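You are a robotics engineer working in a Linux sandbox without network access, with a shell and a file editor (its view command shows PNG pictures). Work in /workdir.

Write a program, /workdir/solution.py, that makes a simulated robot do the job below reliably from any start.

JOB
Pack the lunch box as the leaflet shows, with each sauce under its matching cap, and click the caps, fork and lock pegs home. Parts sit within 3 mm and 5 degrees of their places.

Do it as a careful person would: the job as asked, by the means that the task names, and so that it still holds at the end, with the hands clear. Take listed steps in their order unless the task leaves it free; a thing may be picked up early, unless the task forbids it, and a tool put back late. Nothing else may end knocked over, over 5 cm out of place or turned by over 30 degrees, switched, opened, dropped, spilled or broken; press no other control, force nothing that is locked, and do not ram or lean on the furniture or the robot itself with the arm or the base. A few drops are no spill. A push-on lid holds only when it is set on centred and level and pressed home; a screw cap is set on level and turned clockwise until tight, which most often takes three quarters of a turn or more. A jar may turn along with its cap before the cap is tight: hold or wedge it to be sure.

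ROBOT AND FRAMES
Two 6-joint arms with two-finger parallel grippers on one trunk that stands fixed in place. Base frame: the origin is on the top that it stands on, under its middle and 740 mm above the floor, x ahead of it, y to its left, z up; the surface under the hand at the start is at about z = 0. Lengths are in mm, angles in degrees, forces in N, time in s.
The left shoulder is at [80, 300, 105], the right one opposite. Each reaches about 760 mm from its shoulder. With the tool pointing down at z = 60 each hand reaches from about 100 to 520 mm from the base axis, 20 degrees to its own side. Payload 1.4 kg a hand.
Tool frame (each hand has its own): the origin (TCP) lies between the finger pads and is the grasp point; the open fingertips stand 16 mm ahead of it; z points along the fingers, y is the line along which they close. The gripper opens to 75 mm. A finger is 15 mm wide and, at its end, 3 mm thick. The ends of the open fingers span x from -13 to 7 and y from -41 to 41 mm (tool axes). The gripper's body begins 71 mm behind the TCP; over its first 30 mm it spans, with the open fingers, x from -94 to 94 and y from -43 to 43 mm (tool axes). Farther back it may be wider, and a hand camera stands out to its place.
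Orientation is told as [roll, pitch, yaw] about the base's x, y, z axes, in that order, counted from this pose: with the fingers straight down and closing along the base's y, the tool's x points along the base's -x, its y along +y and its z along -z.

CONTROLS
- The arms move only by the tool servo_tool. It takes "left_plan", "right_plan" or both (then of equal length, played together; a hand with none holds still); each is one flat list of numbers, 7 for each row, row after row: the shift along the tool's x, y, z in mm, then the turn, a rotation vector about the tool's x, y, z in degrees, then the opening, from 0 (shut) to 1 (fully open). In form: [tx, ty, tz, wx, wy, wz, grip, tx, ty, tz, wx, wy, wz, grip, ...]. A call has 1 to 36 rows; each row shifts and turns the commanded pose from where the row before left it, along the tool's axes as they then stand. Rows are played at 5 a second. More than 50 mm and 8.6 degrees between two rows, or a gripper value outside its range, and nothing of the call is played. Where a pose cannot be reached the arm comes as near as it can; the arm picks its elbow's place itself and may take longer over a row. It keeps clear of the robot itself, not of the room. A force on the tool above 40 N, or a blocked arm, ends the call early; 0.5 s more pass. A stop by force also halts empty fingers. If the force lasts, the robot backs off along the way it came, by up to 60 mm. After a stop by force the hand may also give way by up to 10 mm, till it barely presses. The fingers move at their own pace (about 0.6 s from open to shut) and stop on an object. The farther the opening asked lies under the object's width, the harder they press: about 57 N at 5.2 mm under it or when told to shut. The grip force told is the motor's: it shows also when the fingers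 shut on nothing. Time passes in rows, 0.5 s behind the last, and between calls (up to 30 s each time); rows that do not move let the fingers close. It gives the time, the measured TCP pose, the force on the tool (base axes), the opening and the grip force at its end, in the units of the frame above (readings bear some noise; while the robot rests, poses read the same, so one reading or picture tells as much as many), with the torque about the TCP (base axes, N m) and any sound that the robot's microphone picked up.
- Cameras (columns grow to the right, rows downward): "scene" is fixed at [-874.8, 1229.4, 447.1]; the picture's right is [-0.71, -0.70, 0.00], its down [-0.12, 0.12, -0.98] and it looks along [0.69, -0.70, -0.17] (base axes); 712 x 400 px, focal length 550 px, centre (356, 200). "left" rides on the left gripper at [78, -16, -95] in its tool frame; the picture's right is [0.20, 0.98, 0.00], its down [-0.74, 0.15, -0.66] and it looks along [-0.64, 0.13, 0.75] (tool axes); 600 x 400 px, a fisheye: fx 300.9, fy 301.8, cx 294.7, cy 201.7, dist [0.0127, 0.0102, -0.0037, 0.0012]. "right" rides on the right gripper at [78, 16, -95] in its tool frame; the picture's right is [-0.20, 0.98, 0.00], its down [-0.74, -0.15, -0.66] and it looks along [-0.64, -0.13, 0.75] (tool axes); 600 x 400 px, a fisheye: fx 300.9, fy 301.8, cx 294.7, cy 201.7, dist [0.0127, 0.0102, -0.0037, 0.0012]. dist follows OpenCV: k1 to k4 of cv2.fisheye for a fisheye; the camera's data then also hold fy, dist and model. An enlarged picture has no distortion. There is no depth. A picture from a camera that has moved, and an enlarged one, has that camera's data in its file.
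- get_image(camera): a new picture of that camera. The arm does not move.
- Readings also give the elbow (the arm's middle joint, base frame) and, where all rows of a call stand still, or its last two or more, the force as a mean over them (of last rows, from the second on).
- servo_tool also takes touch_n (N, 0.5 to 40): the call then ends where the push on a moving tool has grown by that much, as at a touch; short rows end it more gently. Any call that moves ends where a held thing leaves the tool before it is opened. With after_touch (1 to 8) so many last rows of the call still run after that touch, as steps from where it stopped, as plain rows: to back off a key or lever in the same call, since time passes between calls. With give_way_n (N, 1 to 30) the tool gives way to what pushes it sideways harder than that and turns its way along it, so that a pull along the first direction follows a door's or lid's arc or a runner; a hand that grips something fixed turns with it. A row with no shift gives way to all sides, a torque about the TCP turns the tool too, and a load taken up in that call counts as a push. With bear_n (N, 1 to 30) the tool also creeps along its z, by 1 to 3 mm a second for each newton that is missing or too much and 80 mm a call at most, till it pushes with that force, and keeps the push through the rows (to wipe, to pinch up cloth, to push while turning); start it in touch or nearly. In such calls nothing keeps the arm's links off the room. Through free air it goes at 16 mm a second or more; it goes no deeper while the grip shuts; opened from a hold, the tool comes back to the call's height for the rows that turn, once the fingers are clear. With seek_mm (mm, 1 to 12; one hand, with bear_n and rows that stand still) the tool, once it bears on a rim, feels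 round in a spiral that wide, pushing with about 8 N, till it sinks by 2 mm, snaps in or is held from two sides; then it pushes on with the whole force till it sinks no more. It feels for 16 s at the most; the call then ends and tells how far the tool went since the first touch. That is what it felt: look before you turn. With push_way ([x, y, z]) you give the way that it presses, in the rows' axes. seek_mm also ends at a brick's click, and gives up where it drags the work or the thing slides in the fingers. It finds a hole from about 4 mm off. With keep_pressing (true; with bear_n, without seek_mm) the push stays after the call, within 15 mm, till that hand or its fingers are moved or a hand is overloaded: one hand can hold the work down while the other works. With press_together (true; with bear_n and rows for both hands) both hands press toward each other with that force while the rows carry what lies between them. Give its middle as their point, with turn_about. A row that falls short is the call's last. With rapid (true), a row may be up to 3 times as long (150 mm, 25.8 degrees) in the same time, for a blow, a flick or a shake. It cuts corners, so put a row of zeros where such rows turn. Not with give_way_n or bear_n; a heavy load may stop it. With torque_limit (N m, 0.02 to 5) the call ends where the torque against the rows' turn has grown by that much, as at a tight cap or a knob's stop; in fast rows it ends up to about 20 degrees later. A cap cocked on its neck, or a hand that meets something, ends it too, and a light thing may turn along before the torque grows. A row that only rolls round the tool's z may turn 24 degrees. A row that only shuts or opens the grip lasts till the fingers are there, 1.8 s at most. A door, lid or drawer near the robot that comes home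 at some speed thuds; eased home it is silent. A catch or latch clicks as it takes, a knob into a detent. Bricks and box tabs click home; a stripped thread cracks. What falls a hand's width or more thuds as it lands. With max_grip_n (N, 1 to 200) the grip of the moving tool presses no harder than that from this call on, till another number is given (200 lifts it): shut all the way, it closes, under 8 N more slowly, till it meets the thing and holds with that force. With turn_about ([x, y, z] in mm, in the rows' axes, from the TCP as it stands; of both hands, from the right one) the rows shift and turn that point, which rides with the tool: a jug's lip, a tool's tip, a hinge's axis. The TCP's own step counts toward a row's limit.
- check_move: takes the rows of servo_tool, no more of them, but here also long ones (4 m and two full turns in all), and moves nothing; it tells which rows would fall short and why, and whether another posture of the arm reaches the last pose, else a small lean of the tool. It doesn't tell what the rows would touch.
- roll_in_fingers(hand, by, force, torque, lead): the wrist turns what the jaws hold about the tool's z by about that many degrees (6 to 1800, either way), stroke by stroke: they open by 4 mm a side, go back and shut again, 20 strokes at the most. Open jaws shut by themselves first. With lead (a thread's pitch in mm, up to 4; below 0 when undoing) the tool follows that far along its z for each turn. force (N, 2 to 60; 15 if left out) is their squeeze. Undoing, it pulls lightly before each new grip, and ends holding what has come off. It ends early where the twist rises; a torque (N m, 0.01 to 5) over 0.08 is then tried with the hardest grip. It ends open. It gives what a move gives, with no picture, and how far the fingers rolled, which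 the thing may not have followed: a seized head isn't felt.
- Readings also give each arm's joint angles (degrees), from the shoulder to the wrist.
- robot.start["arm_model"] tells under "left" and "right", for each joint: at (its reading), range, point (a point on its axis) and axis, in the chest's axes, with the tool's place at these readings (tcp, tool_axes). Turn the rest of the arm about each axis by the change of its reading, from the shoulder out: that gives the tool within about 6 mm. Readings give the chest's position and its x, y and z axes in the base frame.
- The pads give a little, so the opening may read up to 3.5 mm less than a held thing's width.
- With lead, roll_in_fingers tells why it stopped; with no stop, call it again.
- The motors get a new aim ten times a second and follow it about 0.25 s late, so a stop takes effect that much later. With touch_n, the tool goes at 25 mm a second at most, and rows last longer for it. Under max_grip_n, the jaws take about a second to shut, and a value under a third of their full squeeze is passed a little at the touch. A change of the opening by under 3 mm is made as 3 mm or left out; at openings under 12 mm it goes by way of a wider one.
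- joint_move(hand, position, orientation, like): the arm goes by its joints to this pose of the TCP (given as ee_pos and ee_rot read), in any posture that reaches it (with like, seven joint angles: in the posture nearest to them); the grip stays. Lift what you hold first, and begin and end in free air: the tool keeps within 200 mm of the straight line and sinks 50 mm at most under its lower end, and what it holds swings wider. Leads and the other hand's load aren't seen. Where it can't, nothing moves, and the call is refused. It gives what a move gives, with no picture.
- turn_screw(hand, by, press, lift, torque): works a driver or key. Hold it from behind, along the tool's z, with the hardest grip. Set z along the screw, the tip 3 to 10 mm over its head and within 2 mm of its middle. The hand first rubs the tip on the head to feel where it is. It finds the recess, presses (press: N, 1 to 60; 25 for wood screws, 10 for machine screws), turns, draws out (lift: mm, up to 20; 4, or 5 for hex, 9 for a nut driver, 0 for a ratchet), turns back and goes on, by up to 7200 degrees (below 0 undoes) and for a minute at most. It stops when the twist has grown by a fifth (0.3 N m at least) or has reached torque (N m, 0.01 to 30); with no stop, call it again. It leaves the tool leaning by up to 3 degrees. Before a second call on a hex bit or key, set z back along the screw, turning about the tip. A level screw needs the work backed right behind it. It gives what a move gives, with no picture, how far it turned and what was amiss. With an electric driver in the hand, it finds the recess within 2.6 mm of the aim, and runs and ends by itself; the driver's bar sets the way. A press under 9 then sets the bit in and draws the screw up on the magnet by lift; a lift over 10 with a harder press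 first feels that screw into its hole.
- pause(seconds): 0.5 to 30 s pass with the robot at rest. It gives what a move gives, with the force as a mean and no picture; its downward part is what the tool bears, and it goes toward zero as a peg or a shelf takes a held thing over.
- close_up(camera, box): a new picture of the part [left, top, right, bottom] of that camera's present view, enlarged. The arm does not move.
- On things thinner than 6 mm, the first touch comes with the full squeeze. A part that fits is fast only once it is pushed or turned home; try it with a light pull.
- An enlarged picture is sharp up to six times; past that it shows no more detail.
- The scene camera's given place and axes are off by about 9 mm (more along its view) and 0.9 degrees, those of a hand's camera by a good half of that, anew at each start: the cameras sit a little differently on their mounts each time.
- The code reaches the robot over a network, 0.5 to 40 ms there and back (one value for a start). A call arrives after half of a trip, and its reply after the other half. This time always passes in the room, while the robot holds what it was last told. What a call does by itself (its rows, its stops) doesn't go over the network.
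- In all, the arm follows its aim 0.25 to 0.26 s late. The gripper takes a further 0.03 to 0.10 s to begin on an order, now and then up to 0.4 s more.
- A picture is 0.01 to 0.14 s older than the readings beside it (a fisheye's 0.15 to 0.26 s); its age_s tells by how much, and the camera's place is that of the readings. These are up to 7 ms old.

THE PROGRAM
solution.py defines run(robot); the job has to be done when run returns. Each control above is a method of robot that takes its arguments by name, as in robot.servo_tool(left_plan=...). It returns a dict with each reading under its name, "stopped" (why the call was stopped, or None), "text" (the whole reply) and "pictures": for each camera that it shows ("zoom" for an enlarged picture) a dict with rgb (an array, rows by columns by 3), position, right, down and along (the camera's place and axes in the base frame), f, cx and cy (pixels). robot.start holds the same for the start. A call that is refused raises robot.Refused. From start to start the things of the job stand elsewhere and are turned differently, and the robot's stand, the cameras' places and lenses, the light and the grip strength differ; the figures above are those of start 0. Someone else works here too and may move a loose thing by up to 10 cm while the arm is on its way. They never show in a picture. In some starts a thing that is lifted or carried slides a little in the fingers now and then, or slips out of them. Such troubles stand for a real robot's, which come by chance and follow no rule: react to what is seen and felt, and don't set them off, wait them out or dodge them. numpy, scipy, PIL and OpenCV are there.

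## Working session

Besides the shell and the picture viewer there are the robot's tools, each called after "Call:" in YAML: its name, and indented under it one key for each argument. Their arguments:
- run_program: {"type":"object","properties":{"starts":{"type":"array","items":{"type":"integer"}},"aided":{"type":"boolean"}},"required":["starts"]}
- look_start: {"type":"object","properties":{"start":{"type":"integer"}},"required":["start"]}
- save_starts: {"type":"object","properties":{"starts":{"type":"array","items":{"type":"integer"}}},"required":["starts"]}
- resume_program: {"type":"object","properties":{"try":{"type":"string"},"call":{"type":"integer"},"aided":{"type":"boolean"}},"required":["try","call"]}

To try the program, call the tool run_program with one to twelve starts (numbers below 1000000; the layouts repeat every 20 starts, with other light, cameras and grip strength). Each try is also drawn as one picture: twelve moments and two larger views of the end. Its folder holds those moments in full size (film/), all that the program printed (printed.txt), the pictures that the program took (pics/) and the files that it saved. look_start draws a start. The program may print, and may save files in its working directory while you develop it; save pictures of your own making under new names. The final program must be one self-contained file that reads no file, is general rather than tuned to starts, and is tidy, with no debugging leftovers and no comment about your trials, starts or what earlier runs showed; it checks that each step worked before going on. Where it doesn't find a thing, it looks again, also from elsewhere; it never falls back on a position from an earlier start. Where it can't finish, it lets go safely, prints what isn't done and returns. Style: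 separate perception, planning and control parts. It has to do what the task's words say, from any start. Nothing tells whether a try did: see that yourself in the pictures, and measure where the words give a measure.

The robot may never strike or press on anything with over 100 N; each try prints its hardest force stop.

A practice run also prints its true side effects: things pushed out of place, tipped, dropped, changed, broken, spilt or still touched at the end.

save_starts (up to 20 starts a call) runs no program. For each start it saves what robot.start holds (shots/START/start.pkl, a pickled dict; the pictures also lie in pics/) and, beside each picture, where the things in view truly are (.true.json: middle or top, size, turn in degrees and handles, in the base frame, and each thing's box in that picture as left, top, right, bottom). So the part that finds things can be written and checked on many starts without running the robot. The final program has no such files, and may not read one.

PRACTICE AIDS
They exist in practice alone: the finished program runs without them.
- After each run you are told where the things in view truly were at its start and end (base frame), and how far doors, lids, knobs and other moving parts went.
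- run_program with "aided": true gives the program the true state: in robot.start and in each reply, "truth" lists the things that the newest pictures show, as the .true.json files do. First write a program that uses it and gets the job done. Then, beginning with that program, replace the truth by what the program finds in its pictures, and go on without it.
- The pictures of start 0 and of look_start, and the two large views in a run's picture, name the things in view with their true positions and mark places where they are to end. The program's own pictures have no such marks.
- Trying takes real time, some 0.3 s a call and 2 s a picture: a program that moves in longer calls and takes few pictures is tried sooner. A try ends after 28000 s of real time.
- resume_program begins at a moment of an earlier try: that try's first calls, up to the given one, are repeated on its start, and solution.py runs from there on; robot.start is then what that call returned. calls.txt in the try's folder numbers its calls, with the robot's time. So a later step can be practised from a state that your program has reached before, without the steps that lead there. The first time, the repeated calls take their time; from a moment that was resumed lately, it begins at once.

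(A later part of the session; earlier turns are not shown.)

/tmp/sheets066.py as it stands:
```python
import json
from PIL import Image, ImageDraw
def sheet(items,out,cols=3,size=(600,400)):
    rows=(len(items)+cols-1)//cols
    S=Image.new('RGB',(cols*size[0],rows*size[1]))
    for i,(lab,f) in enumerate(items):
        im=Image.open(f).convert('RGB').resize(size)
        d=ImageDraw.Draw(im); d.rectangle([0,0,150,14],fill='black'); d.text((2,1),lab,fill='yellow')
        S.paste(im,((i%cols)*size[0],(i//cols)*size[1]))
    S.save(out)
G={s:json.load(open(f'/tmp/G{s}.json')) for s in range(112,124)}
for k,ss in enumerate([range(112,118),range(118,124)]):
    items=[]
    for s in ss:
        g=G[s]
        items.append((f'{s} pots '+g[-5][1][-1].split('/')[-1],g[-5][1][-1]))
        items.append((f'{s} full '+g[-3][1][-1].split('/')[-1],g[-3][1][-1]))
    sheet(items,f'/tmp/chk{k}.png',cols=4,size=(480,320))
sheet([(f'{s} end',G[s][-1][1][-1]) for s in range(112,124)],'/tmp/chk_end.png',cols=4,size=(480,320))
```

View /tmp/chk0.png

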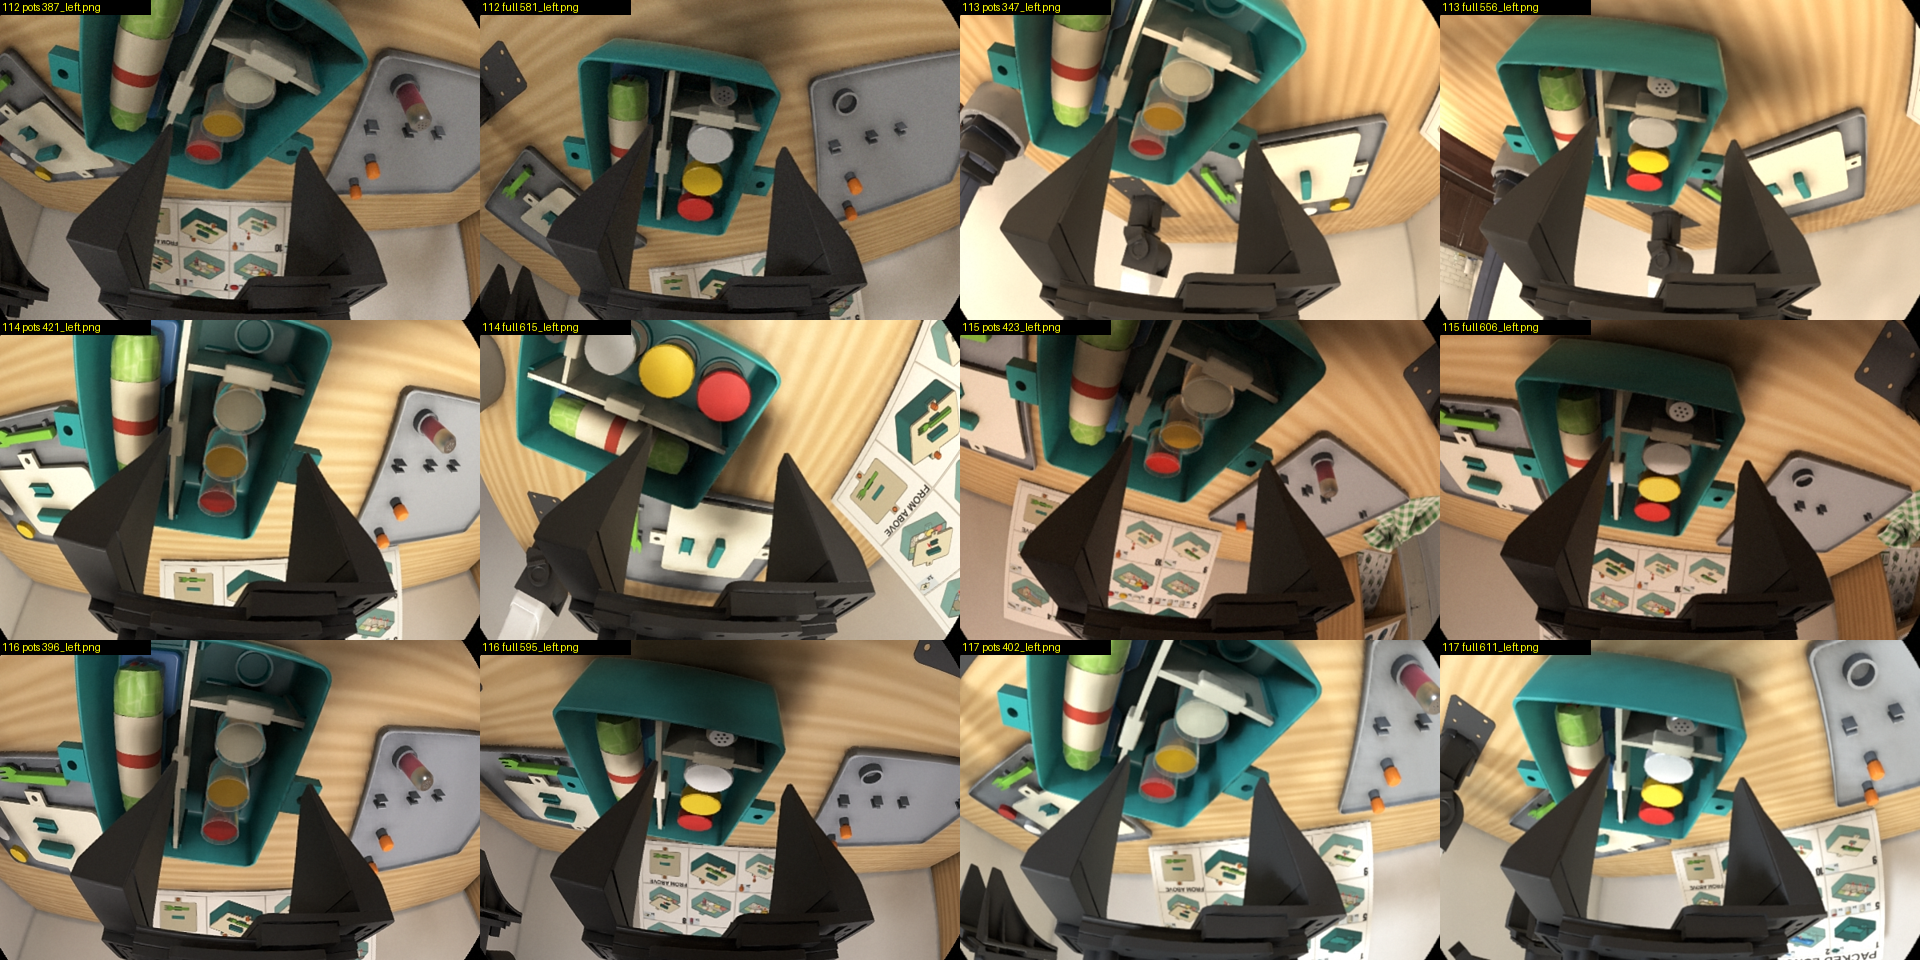

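View /tmp/chk1.png

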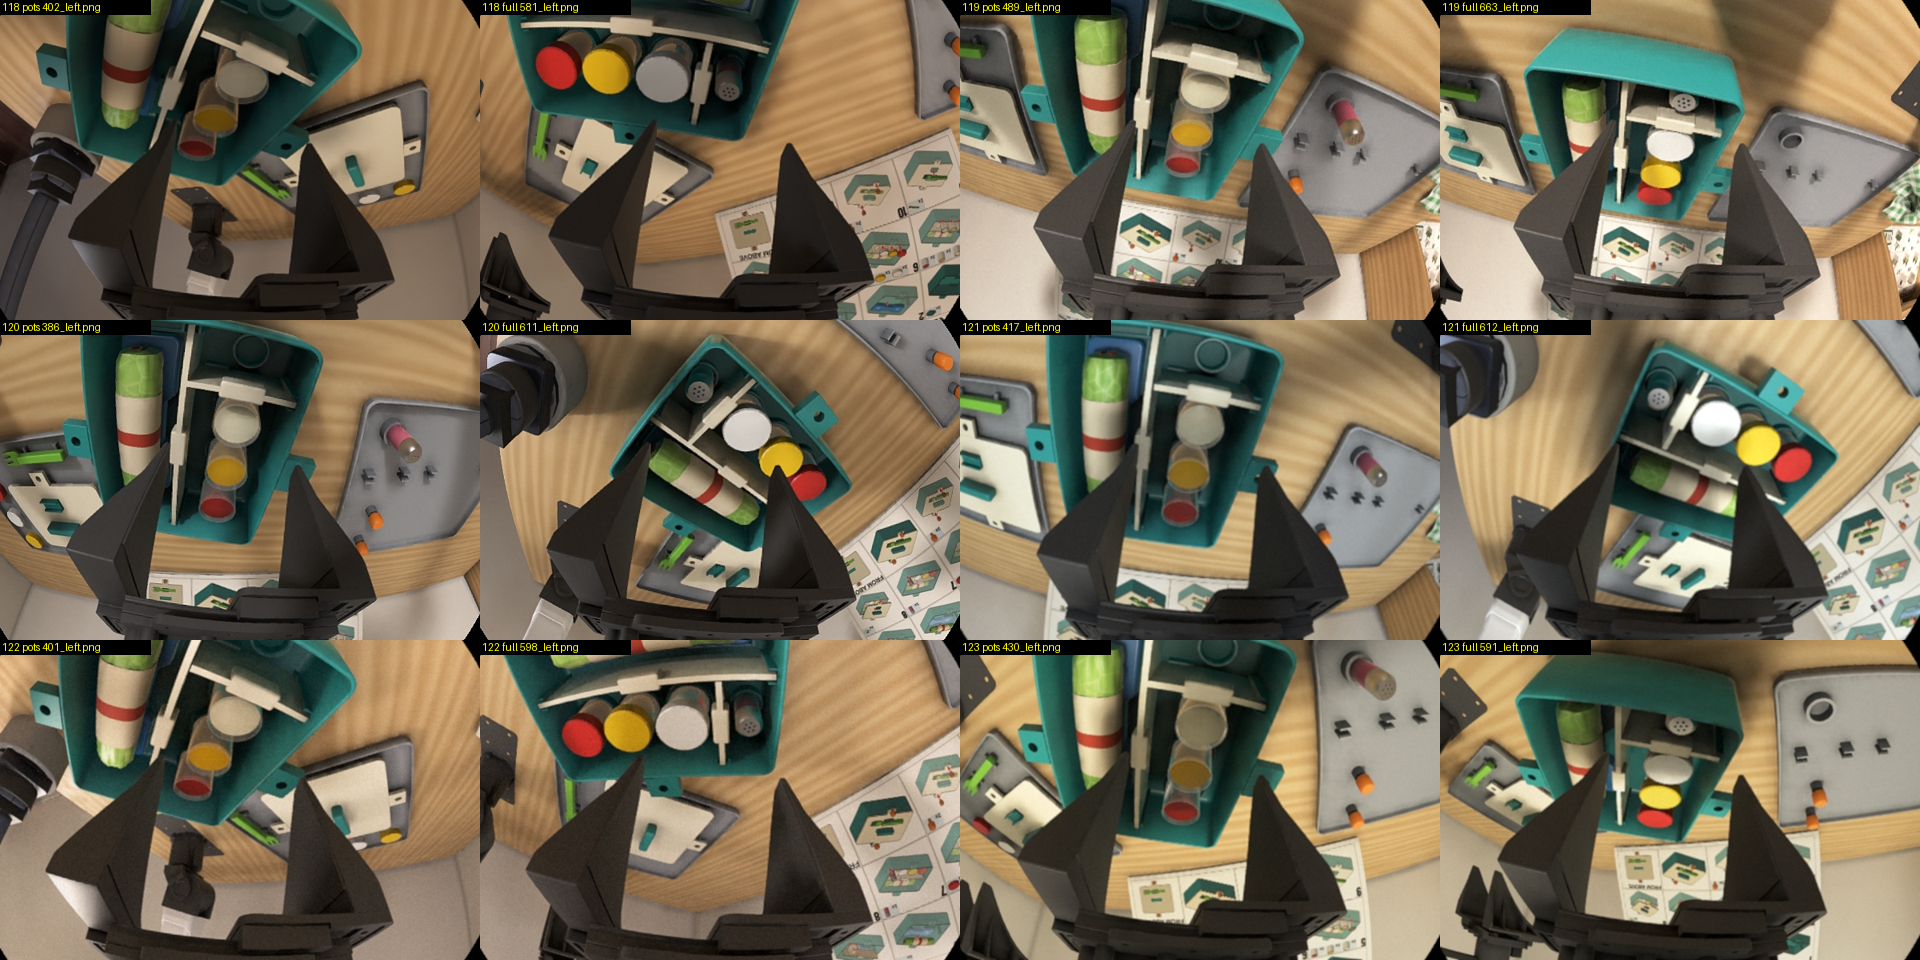

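View /tmp/chk_end.png

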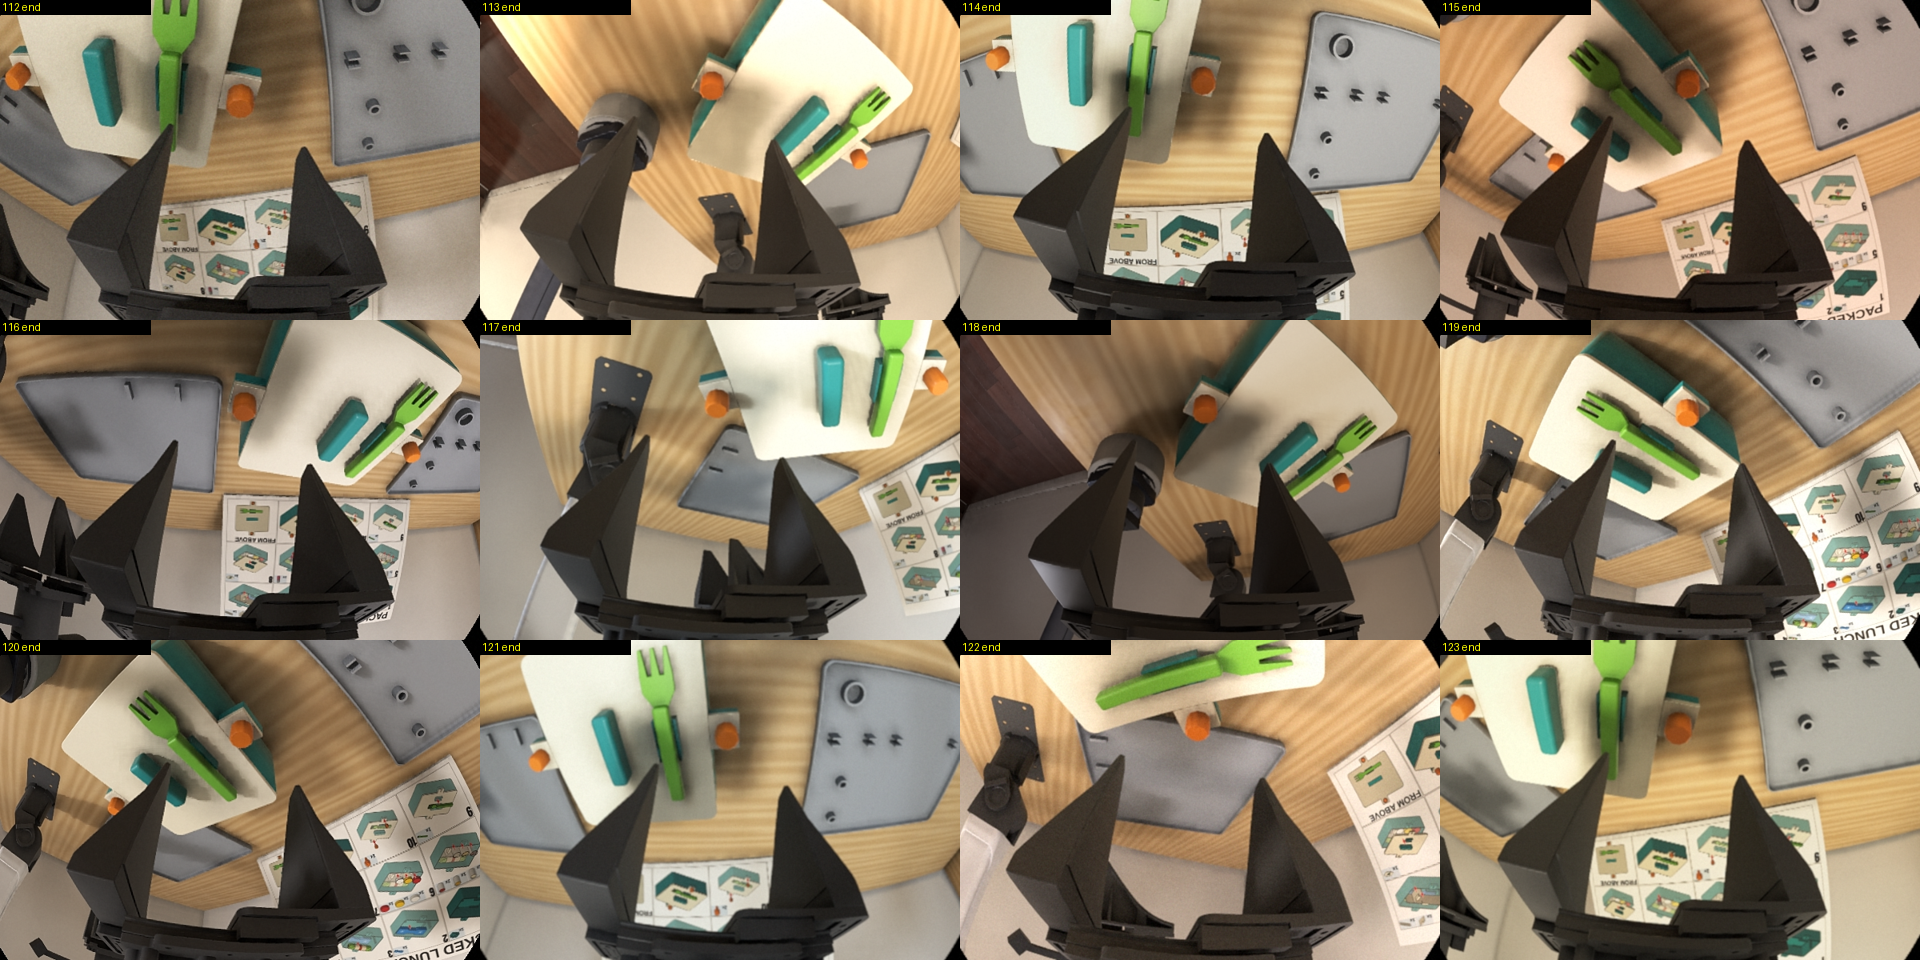

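```bash
cd /workdir && cat >> /tmp/sheets066.py <<'EOF'
g=G[122]
items=[(f'122 '+f.split('/')[-1],f) for f in g[-1][1][-8:]]+[(f'122 '+f.split('/')[-1],f) for f in g[-2][1][:12]]
items+=[(f'114 '+f.split('/')[-1],f) for f in G[114][-3][1][-3:-1]]+[(f'119 '+f.split('/')[-1],f) for f in G[119][-1][1][-3:-1]]
sheet(items,'/tmp/chk_122.png',cols=4,size=(450,300))
EOF
python3 /tmp/sheets066.py; cat runs/066_start122/printed.txt; ls runs/066_start122; grep -n "" runs/066_start122/calls.txt | sed -n 598,680p | cut -c1-170
```

```text
Trying again: the lid is not in the fingers
The lunch box is packed.
calls.txt
film
film.png
pics
printed.txt
solution.py
598:598 985.7 s servo_tool
599:599 986.6 s servo_tool
600:600 988.3 s servo_tool
601:601 989.6 s servo_tool
602:602 989.6 s get_image
603:603 997.7 s servo_tool
604:604 1000.6 s servo_tool
605:605 1000.6 s get_image
606:606 1002.9 s servo_tool
607:607 1002.9 s get_image
608:608 1003.9 s servo_tool
609:609 1005.6 s servo_tool
610:610 1006.9 s servo_tool
611:611 1008.5 s servo_tool
612:612 1010.2 s servo_tool
613:613 1017.9 s servo_tool
614:614 1021.5 s servo_tool
615:615 1021.5 s get_image
616:616 1022.8 s servo_tool
617:617 1023.7 s servo_tool
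618:618 1024.7 s servo_tool
619:619 1025.8 s servo_tool
620:620 1026.9 s servo_tool
621:621 1027.8 s servo_tool
622:622 1027.8 s get_image
623:623 1029.0 s servo_tool
624:624 1029.9 s servo_tool
625:625 1030.8 s servo_tool
626:626 1030.8 s get_image
627:627 1032.0 s servo_tool
628:628 1033.0 s servo_tool
629:629 1033.9 s servo_tool
630:630 1034.8 s servo_tool
631:631 1035.9 s servo_tool
632:632 1036.8 s servo_tool
633:633 1038.0 s servo_tool
634:634 1039.5 s servo_tool
635:635 1040.8 s servo_tool
636:636 1040.8 s get_image
637:637 1044.0 s servo_tool
638:638 1044.0 s get_image
639:639 1045.9 s servo_tool
640:640 1045.9 s get_image
641:641 1047.0 s servo_tool
642:642 1048.1 s servo_tool
643:643 1049.2 s servo_tool
644:644 1051.5 s servo_tool
645:645 1053.9 s servo_tool
646:646 1056.2 s servo_tool
647:647 1057.9 s servo_tool
648:648 1059.2 s servo_tool
649:649 1059.2 s get_image
650:650 1065.2 s servo_tool
651:651 1073.0 s servo_tool
652:652 1074.5 s servo_tool
653:653 1074.5 s get_image
654:654 1076.7 s servo_tool
655:655 1076.7 s get_image
656:656 1077.8 s servo_tool
657:657 1078.9 s servo_tool
658:658 1080.2 s servo_tool
659:659 1081.2 s servo_tool
660:660 1082.5 s servo_tool
661:661 1084.2 s servo_tool
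662:662 1091.9 s servo_tool
663:663 1093.5 s servo_tool
664:664 1093.5 s get_image
665:665 1095.4 s servo_tool
666:666 1096.3 s servo_tool
667:667 1097.2 s servo_tool
668:668 1098.3 s servo_tool
669:669 1099.6 s servo_tool
670:670 1100.8 s servo_tool
671:671 1101.7 s servo_tool
672:672 1101.7 s get_image
673:673 1102.8 s servo_tool
674:674 1103.7 s servo_tool
675:675 1104.6 s servo_tool
676:676 1105.5 s servo_tool
677:677 1106.4 s servo_tool
678:678 1106.4 s get_image
679:679 1107.5 s servo_tool
680:680 1108.4 s servo_tool
```

View /tmp/chk_122.png

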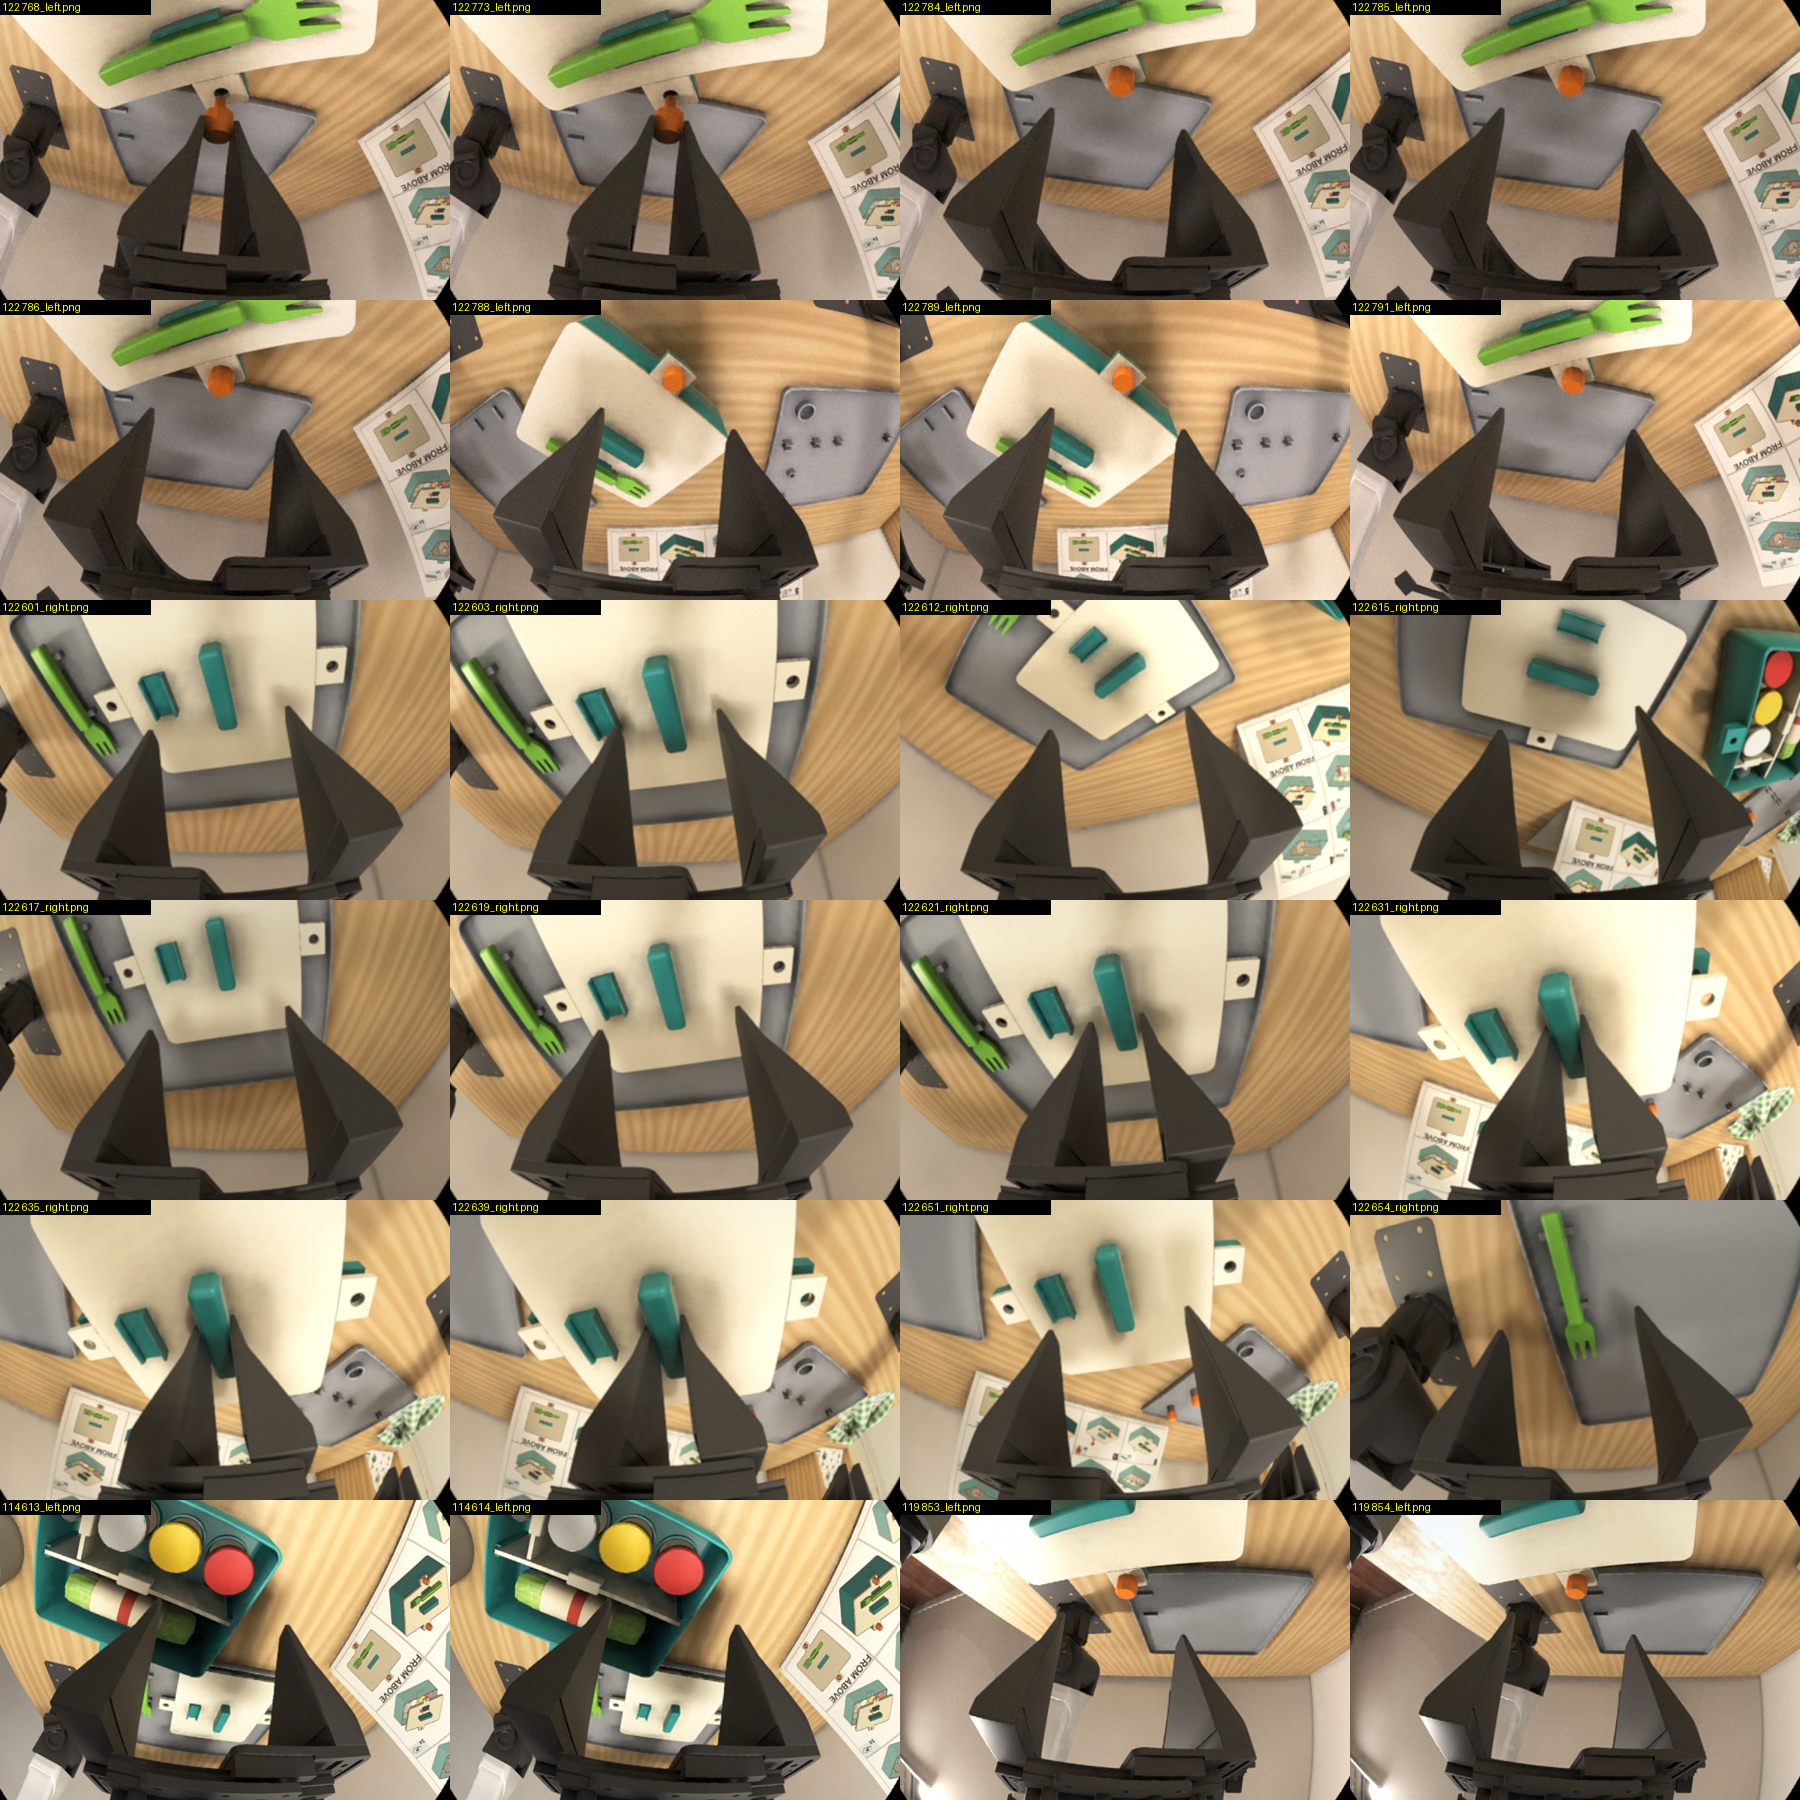

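```bash
cd /workdir && cmp solution.py runs/066_start122/solution.py && echo same_as_last_run; python3 -m py_compile solution.py && echo compiles; wc -l solution.py; grep -nE "^(import|from) " solution.py; echo ---; grep -nE "open\(|pickle|np\.load|imread|imwrite|\.save\(|truth|TODO|debug|DEBUG" solution.py | head; echo ---; grep -niE "#.*(trial|earlier run|start [0-9]|tried)" solution.py | head; echo ---; grep -n "print(" solution.py; for s in $(seq 112 123); do echo "$s: $(tr '\n' '|' < runs/066_start$s/printed.txt)"; done
```

```text
same_as_last_run
compiles
2550 solution.py
6:import itertools
7:from contextlib import suppress
8:from dataclasses import dataclass, replace
9:from functools import lru_cache
11:import cv2
12:import numpy as np
13:from scipy.linalg import block_diag
14:from scipy.spatial import ConvexHull
15:from scipy.spatial.transform import Rotation
---
---
---
1966:        print(f"Trying again: {trouble}")
2547:        print(f"The lunch box is packed, but no click came from: {silent}." if silent else "The lunch box is packed.")
2549:        print(f"Stopped: {reason}. Not done: {', '.join(step.kind.name for step in packer.todo) or 'the whole job'}.")
112: The lunch box is packed.|
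113: Trying again: the yellow cap does not go in|The lunch box is packed.|
114: Trying again: the box is not where it was|The lunch box is packed.|
115: The lunch box is packed.|
116: The lunch box is packed.|
117: The lunch box is packed.|
118: Trying again: the ice pack is not where it was|The lunch box is packed.|
119: The lunch box is packed.|
120: The lunch box is packed.|
121: Trying again: the mustard pot does not go in|The lunch box is packed.|
122: Trying again: the lid is not in the fingers|The lunch box is packed.|
123: Trying again: the mustard pot does not go in|The lunch box is packed.|
```

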